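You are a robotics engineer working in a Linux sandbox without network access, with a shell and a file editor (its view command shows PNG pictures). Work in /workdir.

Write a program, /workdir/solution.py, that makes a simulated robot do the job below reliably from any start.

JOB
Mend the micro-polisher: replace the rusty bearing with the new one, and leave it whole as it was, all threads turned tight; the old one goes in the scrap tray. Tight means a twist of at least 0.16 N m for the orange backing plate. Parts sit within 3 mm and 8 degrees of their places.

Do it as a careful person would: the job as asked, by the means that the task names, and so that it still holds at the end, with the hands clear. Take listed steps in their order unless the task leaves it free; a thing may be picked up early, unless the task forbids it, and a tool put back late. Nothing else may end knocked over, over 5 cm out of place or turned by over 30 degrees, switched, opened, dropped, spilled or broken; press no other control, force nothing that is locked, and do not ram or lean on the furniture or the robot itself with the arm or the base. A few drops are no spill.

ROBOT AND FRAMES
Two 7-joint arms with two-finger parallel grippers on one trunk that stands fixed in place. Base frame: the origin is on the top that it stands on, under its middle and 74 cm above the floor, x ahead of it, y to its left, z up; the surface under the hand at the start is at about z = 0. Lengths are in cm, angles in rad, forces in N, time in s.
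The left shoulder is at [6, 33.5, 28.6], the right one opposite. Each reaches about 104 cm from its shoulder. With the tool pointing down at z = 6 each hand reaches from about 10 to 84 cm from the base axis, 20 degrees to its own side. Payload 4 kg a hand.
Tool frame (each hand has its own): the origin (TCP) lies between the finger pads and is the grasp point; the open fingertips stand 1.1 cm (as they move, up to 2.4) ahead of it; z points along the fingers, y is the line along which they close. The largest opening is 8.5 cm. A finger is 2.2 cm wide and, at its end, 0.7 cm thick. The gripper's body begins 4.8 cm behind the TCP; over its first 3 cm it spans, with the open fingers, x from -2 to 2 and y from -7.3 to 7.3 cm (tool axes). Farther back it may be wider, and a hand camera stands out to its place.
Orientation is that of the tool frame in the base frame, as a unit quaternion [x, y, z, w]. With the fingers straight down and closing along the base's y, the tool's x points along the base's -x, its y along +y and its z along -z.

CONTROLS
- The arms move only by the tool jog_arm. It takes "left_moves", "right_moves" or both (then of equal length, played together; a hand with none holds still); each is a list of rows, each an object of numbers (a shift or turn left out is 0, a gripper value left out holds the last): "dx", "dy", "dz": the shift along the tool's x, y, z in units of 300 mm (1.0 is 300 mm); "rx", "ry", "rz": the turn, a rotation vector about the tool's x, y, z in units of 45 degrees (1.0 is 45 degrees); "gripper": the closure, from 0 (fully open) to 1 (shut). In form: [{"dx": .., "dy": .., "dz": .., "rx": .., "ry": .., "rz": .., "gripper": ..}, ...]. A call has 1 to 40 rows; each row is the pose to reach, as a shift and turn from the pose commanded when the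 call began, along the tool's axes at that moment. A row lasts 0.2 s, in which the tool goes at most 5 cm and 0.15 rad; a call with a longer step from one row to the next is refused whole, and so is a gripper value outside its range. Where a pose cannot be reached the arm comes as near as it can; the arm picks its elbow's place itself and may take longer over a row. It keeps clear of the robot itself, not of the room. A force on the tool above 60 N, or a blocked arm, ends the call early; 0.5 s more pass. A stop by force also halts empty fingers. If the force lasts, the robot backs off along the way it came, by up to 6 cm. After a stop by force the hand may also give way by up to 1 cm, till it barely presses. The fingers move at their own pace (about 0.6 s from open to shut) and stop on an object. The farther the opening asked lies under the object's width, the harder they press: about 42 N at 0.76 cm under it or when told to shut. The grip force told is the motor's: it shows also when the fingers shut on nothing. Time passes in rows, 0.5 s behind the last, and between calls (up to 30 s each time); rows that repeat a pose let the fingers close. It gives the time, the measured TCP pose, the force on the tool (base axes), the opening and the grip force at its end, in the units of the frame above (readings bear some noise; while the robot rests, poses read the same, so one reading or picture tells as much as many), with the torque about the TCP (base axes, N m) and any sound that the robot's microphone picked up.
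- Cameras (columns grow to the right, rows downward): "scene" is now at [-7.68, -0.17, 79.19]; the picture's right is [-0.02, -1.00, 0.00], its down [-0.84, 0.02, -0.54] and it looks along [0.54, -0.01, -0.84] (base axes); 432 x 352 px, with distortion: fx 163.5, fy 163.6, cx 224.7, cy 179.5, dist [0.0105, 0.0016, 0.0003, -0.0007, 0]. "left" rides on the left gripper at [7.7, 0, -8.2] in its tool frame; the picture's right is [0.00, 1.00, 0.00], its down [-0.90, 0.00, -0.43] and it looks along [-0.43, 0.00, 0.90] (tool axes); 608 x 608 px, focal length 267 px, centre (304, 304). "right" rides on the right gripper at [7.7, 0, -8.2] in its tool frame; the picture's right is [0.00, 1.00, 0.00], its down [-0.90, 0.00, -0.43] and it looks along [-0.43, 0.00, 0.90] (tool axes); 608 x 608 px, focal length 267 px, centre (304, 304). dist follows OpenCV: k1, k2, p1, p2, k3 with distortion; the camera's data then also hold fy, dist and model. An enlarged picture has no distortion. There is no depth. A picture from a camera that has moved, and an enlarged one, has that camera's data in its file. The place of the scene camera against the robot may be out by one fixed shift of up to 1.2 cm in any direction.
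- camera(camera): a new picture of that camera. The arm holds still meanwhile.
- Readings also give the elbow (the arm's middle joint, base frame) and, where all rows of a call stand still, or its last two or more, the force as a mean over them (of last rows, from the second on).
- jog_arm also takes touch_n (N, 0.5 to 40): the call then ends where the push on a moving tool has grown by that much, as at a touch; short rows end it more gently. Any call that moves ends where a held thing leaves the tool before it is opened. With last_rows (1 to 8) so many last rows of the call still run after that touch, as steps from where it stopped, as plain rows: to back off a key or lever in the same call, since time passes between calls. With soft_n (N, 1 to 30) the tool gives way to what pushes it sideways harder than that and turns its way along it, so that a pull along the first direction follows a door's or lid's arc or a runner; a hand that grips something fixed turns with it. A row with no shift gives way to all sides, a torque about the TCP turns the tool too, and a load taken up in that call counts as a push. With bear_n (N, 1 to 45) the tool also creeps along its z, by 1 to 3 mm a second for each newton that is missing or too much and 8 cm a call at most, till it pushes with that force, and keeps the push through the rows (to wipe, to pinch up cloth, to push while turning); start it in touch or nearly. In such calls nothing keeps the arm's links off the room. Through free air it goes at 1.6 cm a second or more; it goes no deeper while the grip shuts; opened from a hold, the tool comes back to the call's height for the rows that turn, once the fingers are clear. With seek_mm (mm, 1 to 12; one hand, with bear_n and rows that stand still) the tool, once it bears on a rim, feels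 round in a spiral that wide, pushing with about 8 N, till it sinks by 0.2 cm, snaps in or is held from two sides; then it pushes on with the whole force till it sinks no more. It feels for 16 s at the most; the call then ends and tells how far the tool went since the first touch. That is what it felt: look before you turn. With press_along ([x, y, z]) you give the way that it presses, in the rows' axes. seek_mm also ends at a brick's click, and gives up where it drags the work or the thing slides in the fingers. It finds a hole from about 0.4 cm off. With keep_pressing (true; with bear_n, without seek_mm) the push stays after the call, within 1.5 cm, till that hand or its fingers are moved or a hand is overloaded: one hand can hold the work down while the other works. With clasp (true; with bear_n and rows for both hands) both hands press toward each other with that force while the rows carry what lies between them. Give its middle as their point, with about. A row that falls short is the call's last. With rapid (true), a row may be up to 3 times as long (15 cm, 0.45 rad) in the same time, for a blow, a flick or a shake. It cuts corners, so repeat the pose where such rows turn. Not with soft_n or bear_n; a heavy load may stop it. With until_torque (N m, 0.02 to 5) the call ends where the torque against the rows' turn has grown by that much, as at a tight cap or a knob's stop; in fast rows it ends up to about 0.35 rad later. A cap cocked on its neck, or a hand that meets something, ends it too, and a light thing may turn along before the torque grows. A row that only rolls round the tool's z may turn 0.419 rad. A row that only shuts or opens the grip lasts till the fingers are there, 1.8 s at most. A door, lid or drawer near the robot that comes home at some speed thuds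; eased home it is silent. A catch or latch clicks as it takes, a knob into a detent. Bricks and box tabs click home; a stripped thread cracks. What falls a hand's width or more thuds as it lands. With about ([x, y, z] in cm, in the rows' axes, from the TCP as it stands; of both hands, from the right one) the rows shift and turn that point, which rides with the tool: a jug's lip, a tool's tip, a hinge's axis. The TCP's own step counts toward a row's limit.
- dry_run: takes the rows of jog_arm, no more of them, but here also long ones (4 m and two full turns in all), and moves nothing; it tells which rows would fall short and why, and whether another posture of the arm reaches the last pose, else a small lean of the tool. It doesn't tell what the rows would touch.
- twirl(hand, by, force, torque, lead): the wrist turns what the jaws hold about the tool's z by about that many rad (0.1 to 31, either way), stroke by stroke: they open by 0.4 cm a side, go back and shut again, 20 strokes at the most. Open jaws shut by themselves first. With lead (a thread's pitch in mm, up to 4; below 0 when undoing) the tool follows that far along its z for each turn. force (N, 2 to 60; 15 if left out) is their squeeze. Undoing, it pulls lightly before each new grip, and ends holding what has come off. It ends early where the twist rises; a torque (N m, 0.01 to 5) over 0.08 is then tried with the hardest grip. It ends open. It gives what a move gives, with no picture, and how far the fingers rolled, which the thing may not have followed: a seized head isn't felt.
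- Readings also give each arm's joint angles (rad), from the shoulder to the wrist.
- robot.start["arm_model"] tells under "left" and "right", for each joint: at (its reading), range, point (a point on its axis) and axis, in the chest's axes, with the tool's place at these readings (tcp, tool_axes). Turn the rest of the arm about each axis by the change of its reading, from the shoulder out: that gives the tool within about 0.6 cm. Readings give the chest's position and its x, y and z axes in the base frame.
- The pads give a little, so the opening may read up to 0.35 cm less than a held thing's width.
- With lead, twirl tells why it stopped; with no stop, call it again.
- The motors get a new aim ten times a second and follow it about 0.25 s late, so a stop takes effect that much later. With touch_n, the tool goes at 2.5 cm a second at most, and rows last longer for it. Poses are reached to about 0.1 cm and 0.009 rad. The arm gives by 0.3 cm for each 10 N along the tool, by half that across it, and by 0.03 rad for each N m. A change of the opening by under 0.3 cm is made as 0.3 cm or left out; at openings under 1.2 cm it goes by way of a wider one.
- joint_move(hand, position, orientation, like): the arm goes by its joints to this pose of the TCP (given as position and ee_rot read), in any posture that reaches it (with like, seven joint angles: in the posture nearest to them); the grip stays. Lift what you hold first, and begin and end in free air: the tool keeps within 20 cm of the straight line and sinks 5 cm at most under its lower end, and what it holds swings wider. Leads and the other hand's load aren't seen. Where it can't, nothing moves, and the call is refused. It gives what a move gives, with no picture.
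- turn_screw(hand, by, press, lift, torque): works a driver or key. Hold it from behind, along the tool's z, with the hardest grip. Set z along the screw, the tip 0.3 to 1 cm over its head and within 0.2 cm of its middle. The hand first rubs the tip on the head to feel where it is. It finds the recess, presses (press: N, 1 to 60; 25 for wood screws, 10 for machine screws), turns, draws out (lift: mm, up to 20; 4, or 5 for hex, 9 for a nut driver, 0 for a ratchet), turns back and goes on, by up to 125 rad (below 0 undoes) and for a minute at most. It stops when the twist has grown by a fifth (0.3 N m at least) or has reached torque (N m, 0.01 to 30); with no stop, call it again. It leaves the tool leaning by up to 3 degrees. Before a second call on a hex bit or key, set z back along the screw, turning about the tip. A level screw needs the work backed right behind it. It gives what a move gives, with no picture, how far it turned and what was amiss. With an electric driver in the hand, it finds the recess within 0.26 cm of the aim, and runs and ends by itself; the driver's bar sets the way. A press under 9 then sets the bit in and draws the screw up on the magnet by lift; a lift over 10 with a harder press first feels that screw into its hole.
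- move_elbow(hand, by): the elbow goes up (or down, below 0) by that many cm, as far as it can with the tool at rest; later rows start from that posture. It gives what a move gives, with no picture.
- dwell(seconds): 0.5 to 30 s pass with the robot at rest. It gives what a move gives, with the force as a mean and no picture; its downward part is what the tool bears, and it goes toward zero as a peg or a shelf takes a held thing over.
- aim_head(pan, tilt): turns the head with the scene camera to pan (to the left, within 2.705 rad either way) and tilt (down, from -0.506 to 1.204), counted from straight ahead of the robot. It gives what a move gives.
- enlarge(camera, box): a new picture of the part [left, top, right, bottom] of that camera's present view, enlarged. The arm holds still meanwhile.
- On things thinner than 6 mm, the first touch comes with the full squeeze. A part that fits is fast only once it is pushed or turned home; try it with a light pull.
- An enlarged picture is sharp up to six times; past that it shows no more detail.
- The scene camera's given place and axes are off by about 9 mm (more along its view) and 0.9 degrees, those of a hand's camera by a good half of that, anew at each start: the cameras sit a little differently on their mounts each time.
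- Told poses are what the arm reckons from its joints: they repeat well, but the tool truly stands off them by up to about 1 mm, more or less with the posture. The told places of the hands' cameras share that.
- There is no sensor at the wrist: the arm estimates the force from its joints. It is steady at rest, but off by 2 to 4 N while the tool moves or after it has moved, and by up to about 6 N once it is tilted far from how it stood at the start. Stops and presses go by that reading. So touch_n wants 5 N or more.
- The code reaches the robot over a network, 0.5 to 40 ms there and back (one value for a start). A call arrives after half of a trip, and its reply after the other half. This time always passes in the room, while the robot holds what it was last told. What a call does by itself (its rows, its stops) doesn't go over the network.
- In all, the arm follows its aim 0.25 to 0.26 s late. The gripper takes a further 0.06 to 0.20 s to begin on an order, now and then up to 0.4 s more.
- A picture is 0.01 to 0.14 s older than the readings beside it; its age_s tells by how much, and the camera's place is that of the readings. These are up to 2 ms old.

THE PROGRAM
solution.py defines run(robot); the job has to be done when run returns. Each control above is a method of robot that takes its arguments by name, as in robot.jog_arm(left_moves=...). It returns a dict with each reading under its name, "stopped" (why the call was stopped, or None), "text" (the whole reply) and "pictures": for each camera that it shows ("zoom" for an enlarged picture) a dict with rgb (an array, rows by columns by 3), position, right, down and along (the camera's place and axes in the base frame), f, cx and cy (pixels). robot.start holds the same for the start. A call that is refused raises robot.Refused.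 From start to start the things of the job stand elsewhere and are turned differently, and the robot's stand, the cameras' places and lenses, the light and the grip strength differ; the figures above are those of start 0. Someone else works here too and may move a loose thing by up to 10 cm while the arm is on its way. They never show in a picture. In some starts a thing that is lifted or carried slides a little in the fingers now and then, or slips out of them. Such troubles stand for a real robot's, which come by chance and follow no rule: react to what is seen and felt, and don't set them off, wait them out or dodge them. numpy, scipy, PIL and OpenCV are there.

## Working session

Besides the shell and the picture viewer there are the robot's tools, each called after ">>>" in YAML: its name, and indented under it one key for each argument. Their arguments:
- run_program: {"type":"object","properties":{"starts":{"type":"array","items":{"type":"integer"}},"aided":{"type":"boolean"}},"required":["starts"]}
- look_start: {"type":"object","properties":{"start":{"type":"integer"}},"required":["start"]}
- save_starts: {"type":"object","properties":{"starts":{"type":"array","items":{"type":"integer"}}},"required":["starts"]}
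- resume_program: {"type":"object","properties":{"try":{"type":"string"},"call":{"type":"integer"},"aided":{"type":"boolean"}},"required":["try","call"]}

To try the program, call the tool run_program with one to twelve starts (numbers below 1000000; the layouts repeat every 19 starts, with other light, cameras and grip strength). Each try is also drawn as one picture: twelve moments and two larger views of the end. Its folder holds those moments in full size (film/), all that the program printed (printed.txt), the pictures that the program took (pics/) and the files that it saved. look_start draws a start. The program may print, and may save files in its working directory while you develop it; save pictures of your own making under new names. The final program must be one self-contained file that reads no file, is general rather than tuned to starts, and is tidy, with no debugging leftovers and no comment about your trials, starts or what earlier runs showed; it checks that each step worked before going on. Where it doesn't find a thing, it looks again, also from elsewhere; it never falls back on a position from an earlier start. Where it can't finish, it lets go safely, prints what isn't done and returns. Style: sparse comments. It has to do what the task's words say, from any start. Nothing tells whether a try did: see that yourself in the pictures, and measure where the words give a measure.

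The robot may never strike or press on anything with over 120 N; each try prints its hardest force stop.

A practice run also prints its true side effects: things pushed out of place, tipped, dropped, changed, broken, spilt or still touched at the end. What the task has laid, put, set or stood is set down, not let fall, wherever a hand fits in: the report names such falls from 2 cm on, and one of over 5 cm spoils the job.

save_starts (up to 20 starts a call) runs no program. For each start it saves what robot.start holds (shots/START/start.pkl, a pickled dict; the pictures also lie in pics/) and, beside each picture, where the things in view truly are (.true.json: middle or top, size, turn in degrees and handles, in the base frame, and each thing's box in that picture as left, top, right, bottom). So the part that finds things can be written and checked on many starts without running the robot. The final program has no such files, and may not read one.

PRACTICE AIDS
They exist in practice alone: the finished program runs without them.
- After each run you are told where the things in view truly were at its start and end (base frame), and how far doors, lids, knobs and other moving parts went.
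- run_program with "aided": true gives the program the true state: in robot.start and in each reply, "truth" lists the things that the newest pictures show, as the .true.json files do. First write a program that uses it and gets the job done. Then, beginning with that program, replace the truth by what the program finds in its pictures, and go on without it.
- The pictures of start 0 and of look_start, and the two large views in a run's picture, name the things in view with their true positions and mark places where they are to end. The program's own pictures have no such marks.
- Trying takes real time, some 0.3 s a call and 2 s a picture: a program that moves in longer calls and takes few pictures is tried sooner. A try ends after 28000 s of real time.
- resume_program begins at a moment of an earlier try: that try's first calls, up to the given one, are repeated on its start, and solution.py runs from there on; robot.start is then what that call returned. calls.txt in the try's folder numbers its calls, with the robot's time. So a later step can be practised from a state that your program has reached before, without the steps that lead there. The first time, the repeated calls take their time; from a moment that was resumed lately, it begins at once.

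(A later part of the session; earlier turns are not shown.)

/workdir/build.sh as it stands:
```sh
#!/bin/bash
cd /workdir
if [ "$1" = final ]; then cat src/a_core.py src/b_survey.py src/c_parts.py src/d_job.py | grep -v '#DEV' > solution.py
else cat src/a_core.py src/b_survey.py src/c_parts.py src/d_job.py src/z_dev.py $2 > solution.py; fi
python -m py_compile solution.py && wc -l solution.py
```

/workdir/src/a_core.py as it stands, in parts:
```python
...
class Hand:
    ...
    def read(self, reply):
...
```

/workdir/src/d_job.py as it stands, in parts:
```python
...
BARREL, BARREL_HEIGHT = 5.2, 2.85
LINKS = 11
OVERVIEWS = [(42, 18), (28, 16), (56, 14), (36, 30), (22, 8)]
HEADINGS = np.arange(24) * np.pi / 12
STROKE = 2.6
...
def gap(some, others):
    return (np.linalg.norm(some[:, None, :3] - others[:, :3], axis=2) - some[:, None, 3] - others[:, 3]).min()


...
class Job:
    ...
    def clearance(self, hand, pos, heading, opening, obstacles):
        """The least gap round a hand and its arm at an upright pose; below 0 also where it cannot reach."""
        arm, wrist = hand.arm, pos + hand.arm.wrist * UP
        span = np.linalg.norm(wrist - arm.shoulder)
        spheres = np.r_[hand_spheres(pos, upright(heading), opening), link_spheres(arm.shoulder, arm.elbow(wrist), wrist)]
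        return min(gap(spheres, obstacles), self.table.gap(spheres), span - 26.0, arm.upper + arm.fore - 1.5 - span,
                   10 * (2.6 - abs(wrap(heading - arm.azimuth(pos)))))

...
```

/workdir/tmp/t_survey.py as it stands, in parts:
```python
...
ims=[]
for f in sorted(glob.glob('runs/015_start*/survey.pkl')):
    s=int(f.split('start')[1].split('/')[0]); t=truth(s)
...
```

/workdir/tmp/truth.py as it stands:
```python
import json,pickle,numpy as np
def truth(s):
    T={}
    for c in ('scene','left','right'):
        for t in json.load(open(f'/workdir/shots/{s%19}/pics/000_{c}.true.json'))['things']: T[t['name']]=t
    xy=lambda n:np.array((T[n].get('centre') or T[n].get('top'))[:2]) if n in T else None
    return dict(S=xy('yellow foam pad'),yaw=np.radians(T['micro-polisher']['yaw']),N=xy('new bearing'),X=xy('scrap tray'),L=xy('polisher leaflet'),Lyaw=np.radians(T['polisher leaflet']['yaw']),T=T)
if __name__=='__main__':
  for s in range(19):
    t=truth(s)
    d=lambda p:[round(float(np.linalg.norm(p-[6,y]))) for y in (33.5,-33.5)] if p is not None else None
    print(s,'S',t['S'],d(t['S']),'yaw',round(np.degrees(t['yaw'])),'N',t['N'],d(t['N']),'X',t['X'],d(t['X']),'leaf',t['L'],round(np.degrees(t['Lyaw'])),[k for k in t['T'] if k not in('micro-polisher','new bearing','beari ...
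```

```bash
cd /workdir; ./build.sh dev; sed -i "s#sorted(glob.glob('runs/015_start\*/survey.pkl'))#[glob.glob(f'runs/01[56]_start{s}/survey.pkl')[0] for s in (0,1,2,3,8,10,11,12,16,17,18,14)]#" tmp/t_plan.py; python tmp/t_plan.py | cut -c1-150
```

```text
1113 solution.py
start 0 yaw 41
# plan left holds (0.3, 0.0) [1.01 0.73 0.04 1.83 0.45 0.67 1.08] flaw 0.00 room 1.3 cost 204 [True, False] heading 1.770
# plan right holds (0.3, 0.0) [0.85 0.64 0.01 2.09 0.24 0.12 2.79] flaw 0.07 room 9.6 cost 159 [True, True] heading -0.580
    [-3.2 13. ] right holds 3.6s
start 1 yaw -18
# plan left holds (0.3, 0.0) [0.96 0.71 0.05 1.89 0.46 0.33 2.1 ] flaw 0.00 room 9.7 cost 122 [True, False] heading 0.742
# plan right holds (0.3, 0.0) [0.9  0.67 0.05 2.   0.63 0.43 1.4 ] flaw 0.00 room 4.6 cost 420 [False, True] heading 0.742
    [12.9 -5.4] left holds 3.9s
start 2 yaw -128
# plan left holds (0.3, 0.0) [ 0.38  0.76  0.01  1.75 -0.43  0.77 -0.94] flaw 0.00 room 8.8 cost 120 [True, False] heading -0.666
# plan right holds (0.3, 0.0) [ 0.84  1.1   0.03  0.94 -0.    1.4   0.08] flaw 0.00 room -6.9 cost 900 [True, True] heading -0.666
    [ 13.  -68.6] left holds 7.2s
start 3 yaw -66
# plan left holds (0.15, 0.0) [ 0.36  0.52 -0.02  2.39 -0.63  0.16 -1.75] flaw 0.01 room 5.3 cost 150 [False, True] heading 0.422
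# plan right holds (0.3, 0.0) [1.19 1.06 0.04 1.03 0.2  1.27 0.75] flaw 0.00 room 1.2 cost 204 [False, False] heading -0.098
    [ 8.8 -5.5] left holds 3.3s
start 8 yaw 36
# plan left holds (0.3, 0.0) [1.   0.73 0.04 1.85 0.48 0.63 1.14] flaw 0.00 room 1.9 cost 209 [True, False] heading 1.683
# plan right holds (0.3, 0.0) [0.85 0.65 0.01 2.07 0.43 0.15 2.51] flaw 0.01 room 9.7 cost 150 [True, True] heading -0.667
    [-0.9 13.5] right holds 3.5s
start 10 yaw -112
# plan left holds (0.3, 0.0) [ 0.12  0.56 -0.19  2.4  -0.76  0.29 -0.73] flaw 0.16 room 8.6 cost 206 [False, False] heading -0.384
# plan right holds (0.3, 0.0) [ 1.15  1.07  0.03  1.01 -0.01  1.36  0.06] flaw 0.00 room -7.4 cost 1200 [False, False] heading -0.904
    [  6.6 -89.7] left holds 7.6s
start 11 yaw 158
# plan left holds (0.3, 0.0) [ 0.63  0.78  0.03  1.7  -0.11  0.95 -0.15] flaw 0.00 room -3.5 cost 413 [True, False] heading 1.190
# plan right holds (0.3, 0.0) [ 0.76  0.88  0.01  1.47 -0.35  0.96 -0.91] flaw 0.00 room 6.6 cost 164 [True, True] heading -1.953
    [-32.6  11.5] right holds 8.5s
start 12 yaw 18
# plan left holds (0.3, 0.0) [1.03 0.69 0.04 1.93 0.56 0.51 1.33] flaw 0.00 room 5.4 cost 170 [True, False] heading 1.368
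# plan right holds (0.3, 0.0) [0.97 0.64 0.07 2.09 0.67 0.21 1.9 ] flaw 0.01 room 10.0 cost 161 [True, True] heading -0.732
    [ 7.9 12.9] right holds 3.0s
start 16 yaw -68
# plan left holds (0.15, 0.0) [ 0.49  0.53 -0.01  2.34 -0.53  0.17 -1.94] flaw 0.01 room 3.9 cost 191 [False, True] heading 0.389
# plan right holds (0.3, 0.0) [1.17 0.98 0.04 1.21 0.2  1.16 0.71] flaw 0.00 room -0.3 cost 418 [False, False] heading -0.131
    [  5.4 -22.2] left holds 5.9s
start 17 yaw 45
# plan left holds (0.3, 0.0) [1.04 0.79 0.04 1.69 0.39 0.78 1.05] flaw 0.00 room 1.2 cost 163 [True, False] heading -0.263
# plan right holds (0.3, 0.0) [ 0.74  0.61 -0.    2.17 -0.17  0.06 -2.93] flaw 0.00 room 9.7 cost 116 [True, True] heading -0.513
    [-1.4 15.2] right holds 2.4s
start 18 yaw -66
# plan left holds (0.15, -0.5) [ 0.05  0.65  0.02  2.4  -0.67  0.6  -1.41] flaw 1.00 room 8.8 cost 105 [False, True] heading 0.422
# plan right holds (0.3, 0.0) [1.38 1.05 0.03 1.06 0.15 1.28 0.57] flaw 0.00 room 0.1 cost 298 [False, False] heading -0.098
    [ 12.7 -14.6] left holds 4.7s
start 14 yaw -62
# plan left holds (0.3, 0.0) [ 0.77  0.71  0.    1.88 -0.36  0.27 -2.49] flaw 0.00 room 9.6 cost 119 [True, False] heading 0.488
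# plan right holds (0.3, 0.0) [0.86 0.76 0.03 1.75 0.38 0.77 0.93] flaw 0.00 room -3.5 cost 341 [False, True] heading -0.032
    [ 13.  -29.2] left holds 5.2s
```

View /workdir/tmp/v.png

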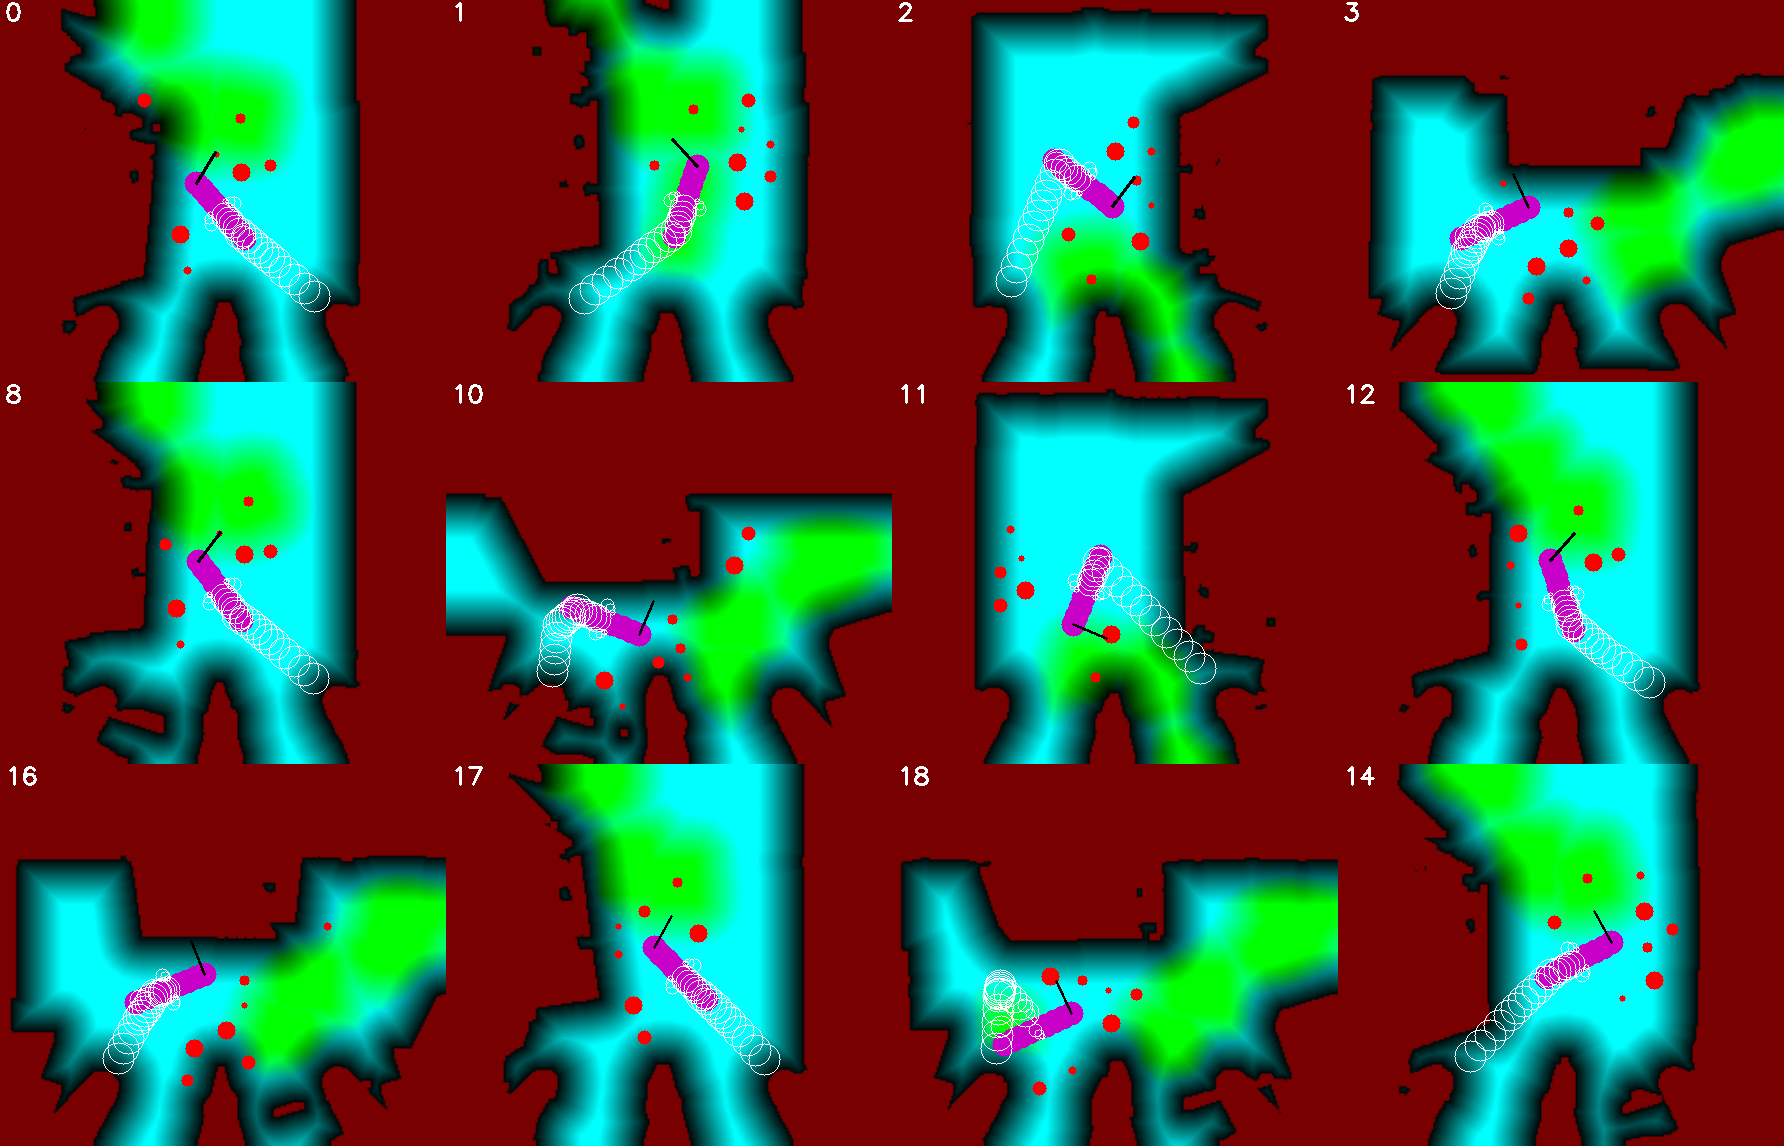

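```bash
cd /workdir; python - <<'E'
s=open('src/d_job.py').read()
s=s.replace("LINKS = 11\n","LINKS = 11\nPOLE = np.array([[0.0, 0.0, z, 6.0] for z in range(0, 85, 6)])\n")
s=s.replace("return min(gap(spheres, obstacles), self","return min(gap(spheres, np.r_[obstacles, POLE]), self")
open('src/d_job.py','w').write(s)
E
./build.sh dev
```

```text
1114 solution.py
```

>>> run_program:
  starts: [1]
  aided: true

```text
start 1: the program ran to its end; ended at 379 s after 207 calls; force stops 0; side effects: wood bench is still touched; spot polisher is still touched; picture: runs/017_start1/film.png
truly, at the start (base frame, cm): micro-polisher middle [40.4, -4.5, 5.8], turned -16.0 degrees; new bearing middle [65.5, -6.2, 1.1], turned 0.0 degrees; bearing cover middle [49.8, -7.2, 6.8], turned -16.0 degrees; blue dust seal middle [49.8, -7.2, 8.0], turned -16.0 degrees; brass counterweight middle [50.3, -7.3, 9.0], turned -16.0 degrees; white spacer middle [49.8, -7.2, 10.0], turned -16.0 degrees; orange backing plate middle [49.8, -7.2, 11.9], turned -16.0 degrees; yellow foam pad middle [49.8, -7.2, 14.2], turned -16.0 degrees; scrap tray top [66.9, 7.6, 0.4], turned 3.0 degrees; polisher leaflet middle [48.3, 28.1, 13.3], turned 0.0 degrees; teal parts tray middle [65.5, -6.2, 0.6], turned 0.0 degrees
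truly, at the end (base frame, cm): micro-polisher middle [40.4, -4.6, 7.0], turned -17.0 degrees; new bearing middle [65.5, -6.2, 1.1], turned 0.0 degrees; bearing cover middle [33.9, -23.2, 0.7], turned -19.0 degrees; blue dust seal middle [47.9, -28.2, 0.5], turned -17.0 degrees; brass counterweight middle [61.0, -20.9, 0.6], turned -18.0 degrees; white spacer middle [41.9, -21.1, 0.5], turned -17.0 degrees; orange backing plate middle [51.2, -18.9, 1.3], turned -30.0 degrees; yellow foam pad middle [51.0, 3.9, 1.0], turned -16.0 degrees; rusty bearing middle [49.7, -7.4, 8.3], turned -17.0 degrees; scrap tray top [66.9, 7.6, 0.4], turned 3.0 degrees; teal parts tray middle [65.5, -6.2, 0.6], turned 0.0 degrees; scrap tray middle [66.9, 7.6, 1.2], turned 3.0 degrees; polisher leaflet middle [48.3, 28.1, 13.3], turned 0.0 degrees
truly, parts that move: garage door section turns from 0 (shut) to 95 (open) degrees: -0 at the start, -0 to -0 on the way, -0 at the end
Not done: the rusty bearing does not come off
```

```bash
cd /workdir; d=$(ls -d runs/* | tail -1); echo $d; wc -l $d/log.txt; grep '^#' $d/log.txt | cut -c1-190 | head -90; tail -5 $d/log.txt
```

```text
runs/017_start1
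215 runs/017_start1/log.txt
# survey (([49.85, -7.8 ]), (-0.3081853071795866), np.float32(0.7731263)) (([67.15,  7.5 ]), 0.0, np.float32(0.8857374)) (([65.6, -6.7]), 0.0, np.float32(0.891262))
# plan left holds (0.3, 0.0) [0.96 0.71 0.05 1.89 0.46 0.33 2.1 ] flaw 0.00 room 9.7 cost 122 [True, False] heading 0.742
# plan right holds (0.3, 0.0) [0.9  0.67 0.05 2.   0.63 0.43 1.4 ] flaw 0.00 room 4.6 cost 420 [False, True] heading 0.742
# plan left holds (0.3, 0.0) [0.96 0.71 0.05 1.89 0.46 0.33 2.1 ] flaw 0.00 room 9.7 cost 122 [True, False] heading 0.742
# cal [49.23 -7.36 14.25] yaw 0.0 tilt 0.0 sc 0.62 (([49.8, -7.2, 14.2]), -16.0, 0)
# cal [49.33 -6.8  14.58] yaw 0.0 tilt 0.0 sc 0.62 (([49.8, -7.2, 14.2]), -16.0, 0)
# cal [49.45 -7.36 14.7 ] yaw 0.0 tilt 0.0 sc 0.65 (([49.8, -7.2, 14.2]), -16.0, 0)
# cal [49.82 -7.9  14.6 ] yaw 0.0 tilt 0.0 sc 0.54 (([49.8, -7.2, 14.2]), -16.0, 0)
# cal [49.21 -7.41 14.58] yaw 0.0 tilt 0.0 sc 0.60 (([49.8, -7.2, 14.2]), -16.0, 0)
# calibrated right [ 0.   -0.29 -0.3 ] [ 0.07 -0.34 -0.37] [49.86 -7.24] [ 0.32  0.19 -0.53 -0.05  0.54 -0.01 -0.27 -0.62 -0.07  0.41  0.01 -0.72 -0.74  0.15 -0.74 -0.8 ]
# inspect 41 foam pad [49.92 -7.2  15.2 ] yaw -17.7 tilt 0.0 sc 0.33 err [ 0.12 -0.    0.  ] true yaw -17.0 tilt 0
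# === off foam pad
# === off backing plate
# inspect 60 backing plate [49.79 -7.34 13.2 ] yaw -17.7 tilt 0.0 sc 0.58 err [-0.01 -0.04 -0.  ] true yaw -17.0 tilt 0
# === off spacer
# inspect 118 spacer [49.87 -7.46 10.5 ] yaw -17.7 tilt 0.0 sc 0.54 err [-0.03 -0.06  0.  ] true yaw -18.0 tilt 0
# === off counterweight
# inspect 135 counterweight [49.87 -7.54  9.5 ] yaw -17.7 tilt 0.0 sc 0.45 err [-0.03 -0.1  -0.05] true yaw -18.0 tilt 0
# === off dust seal
# inspect 152 dust seal [49.91 -7.49  8.4 ] yaw -17.7 tilt 0.0 sc 0.47 err [ 0.01 -0.09 -0.05] true yaw -17.0 tilt 0
# === off bearing cover
# inspect 170 bearing cover [49.84 -7.51  7.5 ] yaw -17.7 tilt 0.0 sc 0.45 err [ 0.04 -0.01  0.  ] true yaw -17.0 tilt 0
# === off rusty bearing
# inspect 188 rusty bearing [49.9  -7.53  7.  ] yaw -17.7 tilt 0.0 sc 0.44 err [ 0.   -0.03  0.  ] true yaw -17.0 tilt 0
 203 r 370 n2 -> [49.91 -7.24 16.  ] h0.74 j7 0.10 el [ 28 -24  63] F[ 0.3 -0.1 -2.1] T-0.01 op 4.65/0 
 204 r 373 n15 touch=7 -> [50.04 -7.19  9.8 ] h0.74 j7 0.08 el [ 31 -22  61] F[ 1.3 -1.3  1. ] T-0.09 op 4.65/0 row 15 (right hand): TOUCH by as much as was 
 205 r 374 grip 4.6 -> [50.   -7.2   9.81] h0.74 j7 0.08 el [ 31 -22  61] F[ 2.7 -1.4  1.3] T-0.08 op 4.68/1 
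 206 r 375 n2 -> [49.85 -7.32 16.01] h0.75 j7 0.11 el [ 29 -24  63] F[ 1.4 -0.9 -1.4] T-0.23 op 4.65/0 
 207 r 379 n15 touch=7 -> [49.87 -7.25  9.82] h0.75 j7 0.09 el [ 31 -23  61] F[ 0.7 -0.9 -0.1] T-0.05 op 4.65/0 row 15 (right hand): TOUCH by as much as was 
```

```bash
cd /workdir; d=runs/017_start1; ls -la --time-style=full-iso $d | head; sed -n '22,75p' $d/log.txt | grep -v '^# cal' | cut -c1-150
```

```text
total 1552
drwxr-xr-x  4 agent agent    4096 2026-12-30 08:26:52.697439089 +0000 .
drwxr-xr-x 32 agent agent    4096 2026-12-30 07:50:55.461535968 +0000 ..
-rw-r--r--  1 agent agent    4000 1970-01-01 00:00:00.000000000 +0000 calls.txt
drwxr-xr-x  2 agent agent    4096 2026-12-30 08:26:52.673439090 +0000 film
-rw-r--r--  1 agent agent 1474168 1970-01-01 00:00:00.000000000 +0000 film.png
-rw-r--r--  1 agent agent   23163 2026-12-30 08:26:08.609441069 +0000 log.txt
drwxr-xr-x  2 agent agent    4096 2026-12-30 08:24:27.789525558 +0000 pics
-rw-r--r--  1 agent agent      46 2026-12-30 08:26:08.609441069 +0000 printed.txt
-rw-r--r--  1 agent agent    6494 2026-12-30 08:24:27.977445588 +0000 seen.pkl
  23 r 46 n8 -> [49.84 -7.78 20.15] h1.63 j7 0.98 el [ 28 -26  64] F[-0.7 -0.8 -1.7] T0.15 op 8.51/0 
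  25 r 48 n8 -> [50.84 -9.48 20.21] h0.53 j7 0.04 el [ 26 -23  64] F[-0.2 -1.7 -1.4] T0.07 op 8.51/0 
  27 r 50 n5 -> [50.82 -9.51 38.02] h0.53 j7 0.04 el [ 23 -25  66] F[-0.8 -0.8 -1. ] T-0.07 op 8.51/0 
  28 r 51 grip 8.5 -> [50.82 -9.5  37.98] h0.53 j7 0.04 el [ 23 -25  66] F[-0.9 -0.9 -0.6] T-0.08 op 8.51/0 
  29 r 54 swing -> [ 47.99 -34.99  58.  ] h-0.00 j7 0.11 el [ -6 -33  69] F[ 0.6 -1.  -2.1] T0.13 op 8.51/0 
  30 l 54 grip 8.5 -> [47.96 35.   57.98] h-0.00 j7 -0.12 el [-6 33 69] F[-0.1  1.7  0.7] T-0.22 op 8.51/0 
  31 l 62 swing -> [39.38 -3.92 37.95] h2.84 j7 -2.46 el [13 25 69] F[0.7 1.6 1. ] T-0.34 op 8.51/0 
  32 l 64 n5 -> [39.35 -3.83 19.92] h2.84 j7 -2.33 el [16 20 67] F[ 0.2 -0.4  0. ] T-0.13 op 8.51/0 
  33 l 69 n19 touch=12 -> [39.37 -3.89  8.72] h2.84 j7 -2.21 el [19 14 64] F[1.6 0.  0.2] T-0.16 op 8.51/0 
  34 l 72 n13 touch=12 -> [40.79 -4.27  3.98] h2.84 j7 -2.18 el [22 10 61] F[0.6 1.3 0.7] T-0.05 op 8.51/0 
  35 l 72 n1 -> [40.77 -4.38  3.96] h2.84 j7 -2.18 el [22 10 61] F[0.2 1.3 0.6] T-0.07 op 8.51/0 
  36 l 74 grip 0.0 -> [40.72 -4.44  3.99] h2.84 j7 -2.19 el [22 11 61] F[ 0.4 -0.6  0.7] T-0.06 op 5.24/34 
  37 l 76 n8 bear_=38 keep_=True -> [40.89 -4.5   3.33] h2.85 j7 -2.15 el [21 10 60] F[-5.8  6.3 33.4] T0.17 op 5.15/32 
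  38 r 79 swing -> [49.87 -7.2  38.02] h0.74 j7 0.21 el [ 23 -24  66] F[-0.4 -0.4 -0.6] T-0.10 op 8.51/0 
  39 r 80 n5 -> [49.87 -7.2  20.06] h0.74 j7 0.22 el [ 26 -22  64] F[ 1.1  0.5 -0.8] T0.01 op 8.51/0 
  40 r 81 n1 -> [49.83 -7.23 18.26] h0.74 j7 0.22 el [ 26 -22  64] F[ 0.4 -0.5 -1.5] T-0.05 op 8.51/0 
# inspect 41 foam pad [49.92 -7.2  15.2 ] yaw -17.7 tilt 0.0 sc 0.33 err [ 0.12 -0.    0.  ] true yaw -17.0 tilt 0
# === off foam pad
  42 r 82 n1 -> [49.86 -7.24 20.03] h0.74 j7 0.22 el [ 26 -22  64] F[ 0.9 -0.9 -1.6] T-0.01 op 8.51/0 
  43 r 83 n1 -> [49.85 -7.23 20.04] h0.74 j7 0.22 el [ 26 -22  64] F[ 0.7 -1.2 -1.1] T-0.03 op 8.51/0 
  44 r 84 grip 6.9 -> [49.97 -7.25 20.04] h0.74 j7 0.22 el [ 26 -22  64] F[-0.2 -2.  -0.2] T-0.04 op 6.92/0 
  45 r 85 n1 -> [49.92 -7.18 17.05] h0.74 j7 0.21 el [ 27 -22  63] F[ 0.  -1.6 -1. ] T-0.03 op 6.92/0 
  46 r 86 n3 touch=7 -> [49.89 -7.19 15.6 ] h0.74 j7 0.21 el [ 27 -21  63] F[ 0.7 -2.1 -0.4] T0.20 op 6.92/0 
  47 r 86 n1 -> [49.9  -7.17 15.44] h0.74 j7 0.21 el [ 27 -21  63] F[ 0.9 -1.4  0.2] T0.16 op 6.92/0 
  48 r 88 grip 2.5 -> [49.87 -7.17 15.78] h0.74 j7 0.21 el [ 27 -21  63] F[-1.3 -0.8  6.4] T0.16 op 3.08/15 
  49 r 90 n9 -> [49.89 -7.18 17.97] h0.75 j7 0.22 el [ 26 -22  64] F[ 1.1 -0.9 -0.4] T-0.08 op 2.97/16 
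  50 r 91 n1 -> [49.84 -7.19 20.08] h0.75 j7 0.22 el [ 26 -22  64] F[ 0.5 -0.6 -1.1] T-0.04 op 2.97/16 
  51 r 92 n3 -> [50.97  4.01 19.99] h0.75 j7 0.05 el [ 28 -16  60] F[ 0.3 -1.1 -1.8] T-0.02 op 2.97/17 
  52 r 93 n4 -> [50.97  3.95  6.29] h0.75 j7 0.05 el [ 32 -13  55] F[ 0.5 -0.8 -1.3] T0.04 op 2.97/16 
  53 r 95 n6 touch=7 -> [51.    3.96  3.21] h0.75 j7 0.05 el [ 32 -12  54] F[ 0.9  0.1 -0.5] T-0.07 op 2.97/16 
  54 r 97 n10 touch=5 -> [51.04  4.    2.59] h0.75 j7 0.05 el [ 33 -12  53] F[ 1.1 -0.7 -1.2] T-0.03 op 2.97/16 row 7 (right hand): TOUCH by as much a
  55 r 98 grip 6.9 -> [51.04  4.    2.61] h0.75 j7 0.05 el [ 33 -12  53] F[ 1.1 -0.7 -1.2] T-0.01 op 6.89/0 
  56 r 99 n1 -> [50.97  3.93  6.26] h0.75 j7 0.05 el [ 32 -13  55] F[-0.8 -0.4 -0.7] T0.09 op 6.89/0 
# === off backing plate
  57 r 100 n4 -> [51.01  3.97 20.02] h0.75 j7 0.05 el [ 28 -16  60] F[-0.5 -0.8 -1. ] T-0.13 op 6.89/0 
  58 r 102 n3 -> [49.88 -7.21 19.89] h0.74 j7 0.20 el [ 26 -23  64] F[ 1.5 -0.8 -0.7] T-0.09 op 6.89/0 
  59 r 103 n1 -> [49.88 -7.22 16.15] h0.74 j7 0.19 el [ 27 -22  63] F[ 0.8 -1.  -0.4] T0.05 op 6.89/0 
# inspect 60 backing plate [49.79 -7.34 13.2 ] yaw -17.7 tilt 0.0 sc 0.58 err [-0.01 -0.04 -0.  ] true yaw -17.0 tilt 0
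  61 r 104 grip 6.6 -> [49.84 -7.22 16.13] h0.74 j7 0.19 el [ 27 -22  63] F[ 0.4 -1.  -0.4] T0.05 op 6.55/0 
  62 r 107 n11 -> [49.88 -7.25 16.96] h-0.77 j7 -1.09 el [ 24 -17  63] F[-0.2 -0.9 -1.1] T-0.09 op 6.55/0 
  63 r 110 n6 touch=7 -> [49.86 -7.18 14.16] h-0.76 j7 -1.08 el [ 25 -16  62] F[ 0.2 -0.7 -1. ] T0.04 op 6.55/0 
  64 r 110 n1 -> [49.86 -7.18 14.03] h-0.76 j7 -1.08 el [ 25 -16  62] F[ 0.4 -0.2 -1. ] T0.06 op 6.55/0 
  65 r 112 grip 0.0 -> [49.74 -7.28 14.04] h-0.76 j7 -1.08 el [ 25 -16  62] F[-0.9 -3.1 -0.1] T0.07 op 5.07/34 
  66 r 115 n13 -> [49.82 -7.34 14.1 ] h1.84 j7 1.11 el [ 30 -25  62] F[-2.3 -2.5  0.5] T-0.05 op 5.07/33 
  67 r 116 grip 6.4 -> [49.81 -7.34 14.12] h1.84 j7 1.11 el [ 30 -25  62] F[-0.4 -0.4  0.9] T-0.03 op 6.44/0 
  68 r 121 n19 -> [49.84 -7.18 14.01] h-0.77 j7 -1.10 el [ 25 -17  62] F[ 0.4 -0.2 -0.4] T-0.15 op 6.44/0 
  69 r 122 grip 0.0 -> [49.8  -7.26 14.11] h-0.77 j7 -1.10 el [ 25 -17  62] F[-2.2 -2.2  2.2] T-0.24 op 5.12/34 
  70 r 125 n13 -> [49.85 -7.3  14.14] h1.84 j7 1.11 el [ 31 -26  62] F[ 0.6 -3.   1.2] T-0.04 op 5.12/34 
  71 r 126 grip 6.4 -> [49.84 -7.19 14.07] h1.84 j7 1.10 el [ 31 -25  62] F[ 1.  -1.2 -0.9] T-0.05 op 6.41/0 
  72 r 131 n19 -> [49.81 -7.18 14.  ] h-0.77 j7 -1.10 el [ 25 -17  62] F[ 1.4 -1.9 -1.4] T-0.06 op 6.41/0 
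```

```bash
cd /workdir; d=runs/017_start1; sed -n '186,212p' $d/log.txt | cut -c1-150
```

```text
 179 r 331 n6 -> [ 33.99 -23.03  19.98] h0.74 j7 0.37 el [ 11 -33  70] F[ 0.9 -0.9 -1.3] T-0.01 op 4.28/34 
 180 r 332 n4 -> [ 33.97 -22.97   6.48] h0.74 j7 0.26 el [ 24 -29  66] F[ 0.8 -0.8 -1. ] T-0.13 op 4.28/34 
 181 r 334 n6 touch=7 -> [ 33.95 -22.97   3.47] h0.74 j7 0.24 el [ 27 -28  65] F[-0.4 -0.7 -0.6] T-0.18 op 4.28/33 
 182 r 336 n10 touch=5 -> [ 34.03 -22.98   2.59] h0.74 j7 0.24 el [ 28 -27  64] F[ 1.  -0.1 -1.2] T-0.24 op 4.28/34 row 9 (right hand): TOUCH by as mu
 183 r 338 grip 5.9 -> [ 34.04 -22.98   2.61] h0.74 j7 0.24 el [ 28 -27  64] F[ 1.1 -0.1 -0.9] T-0.25 op 5.88/0 
 184 r 338 n1 -> [ 34.   -22.97   6.57] h0.74 j7 0.26 el [ 24 -29  67] F[ 1.2 -0.5 -1.9] T-0.13 op 5.88/0 
# === off rusty bearing
 185 r 340 n4 -> [ 33.94 -22.96  20.08] h0.74 j7 0.36 el [ 11 -33  70] F[-0.1 -1.4 -1.6] T0.07 op 5.88/0 
 186 r 342 n6 -> [49.8  -7.11 20.02] h0.74 j7 0.11 el [ 27 -24  64] F[ 0.8  0.2 -1.1] T0.01 op 5.88/0 
 187 r 342 n2 -> [49.86 -7.14 14.65] h0.75 j7 0.10 el [ 29 -24  62] F[-0.7 -1.1 -2.2] T-0.04 op 5.88/0 
# inspect 188 rusty bearing [49.9  -7.53  7.  ] yaw -17.7 tilt 0.0 sc 0.44 err [ 0.   -0.03  0.  ] true yaw -17.0 tilt 0
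 189 r 344 grip 4.6 -> [49.85 -7.1  14.68] h0.75 j7 0.10 el [ 29 -24  62] F[-0.5 -1.  -2.1] T-0.05 op 4.59/0 
 190 r 344 n1 -> [49.86 -7.15 16.09] h0.75 j7 0.11 el [ 28 -24  63] F[ 0.8 -0.5 -1.4] T0.00 op 4.59/0 
 191 r 348 n15 touch=7 -> [49.86 -7.17  8.72] h0.75 j7 0.09 el [ 31 -22  60] F[ 1.2 -0.6 -0.9] T0.00 op 4.59/0 
 192 r 349 n1 -> [49.85 -7.17  8.61] h0.75 j7 0.09 el [ 32 -22  60] F[ 0.3 -1.8 -1.8] T0.01 op 4.59/0 
 193 r 350 grip 0.0 -> [50.01 -7.36  8.66] h0.75 j7 0.08 el [ 31 -22  60] F[ 1.4 -2.1  1.3] T0.07 op 3.00/34 
 194 r 355 n20 -> [49.41 -7.21 13.95] h0.75 j7 0.09 el [ 29 -23  62] F[ -2.5  -0.2 -25.9] T-0.17 op 1.01/34 
 195 r 356 n9 -> [50.42 -7.06 17.38] h0.74 j7 0.11 el [ 28 -24  63] F[ 0.4 -1.  -2. ] T0.06 op 0.00/28 row 8 (right hand): the held thing left the t
 196 r 358 grip 4.6 -> [50.4  -7.03 17.38] h0.74 j7 0.11 el [ 28 -24  63] F[ 0.5 -0.3 -2.1] T0.05 op 4.65/0 
 197 r 359 n1 -> [49.93 -7.27 16.07] h0.75 j7 0.11 el [ 29 -24  63] F[ 0.4 -1.4 -1.6] T0.04 op 4.65/0 
 198 r 362 n15 touch=7 -> [49.94 -7.2   9.95] h0.75 j7 0.09 el [ 31 -22  61] F[ 0.2  0.4 -0.3] T-0.07 op 4.65/0 row 15 (right hand): TOUCH by as much 
 199 r 363 grip 4.6 -> [49.95 -7.22  9.93] h0.75 j7 0.09 el [ 31 -23  61] F[ 0.2 -0.4 -0.6] T-0.04 op 4.65/0 
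 200 r 364 n2 -> [49.92 -7.25 16.08] h0.74 j7 0.10 el [ 29 -24  63] F[ 0.7 -1.  -1.9] T0.00 op 4.65/0 
 201 r 368 n15 touch=7 -> [49.9  -7.18  9.82] h0.74 j7 0.08 el [ 31 -23  61] F[-1.1  0.   1.3] T-0.20 op 4.65/0 row 15 (right hand): TOUCH by as much 
 202 r 369 grip 4.6 -> [49.92 -7.21  9.82] h0.74 j7 0.08 el [ 31 -23  61] F[-0.7  0.5  1.2] T-0.19 op 4.65/0 
 203 r 370 n2 -> [49.91 -7.24 16.  ] h0.74 j7 0.10 el [ 28 -24  63] F[ 0.3 -0.1 -2.1] T-0.01 op 4.65/0 
 204 r 373 n15 touch=7 -> [50.04 -7.19  9.8 ] h0.74 j7 0.08 el [ 31 -22  61] F[ 1.3 -1.3  1. ] T-0.09 op 4.65/0 row 15 (right hand): TOUCH by as much 
```

```bash
cd /workdir; ls; ls runs | tail -20; wc -l src/*; cat build.sh
```

```text
__pycache__
build.sh
lib0.py
mk.sh
pics
pr.sh
runs
shots
solution.py
src
start0
tmp
012_start1
013_start1
014_start1
015_start0
015_start1
015_start10
015_start11
015_start13
015_start14
015_start15
015_start2
015_start3
015_start4
015_start7
015_start8
016_start12
016_start16
016_start17
016_start18
017_start1
  248 src/a_core.py
  119 src/b_survey.py
  131 src/c_parts.py
  579 src/d_job.py
   37 src/z_dev.py
 1114 total
#!/bin/bash
cd /workdir
if [ "$1" = final ]; then cat src/a_core.py src/b_survey.py src/c_parts.py src/d_job.py | grep -v '#DEV' > solution.py
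else cat src/a_core.py src/b_survey.py src/c_parts.py src/d_job.py src/z_dev.py $2 > solution.py; fi
python -m py_compile solution.py && wc -l solution.py
```

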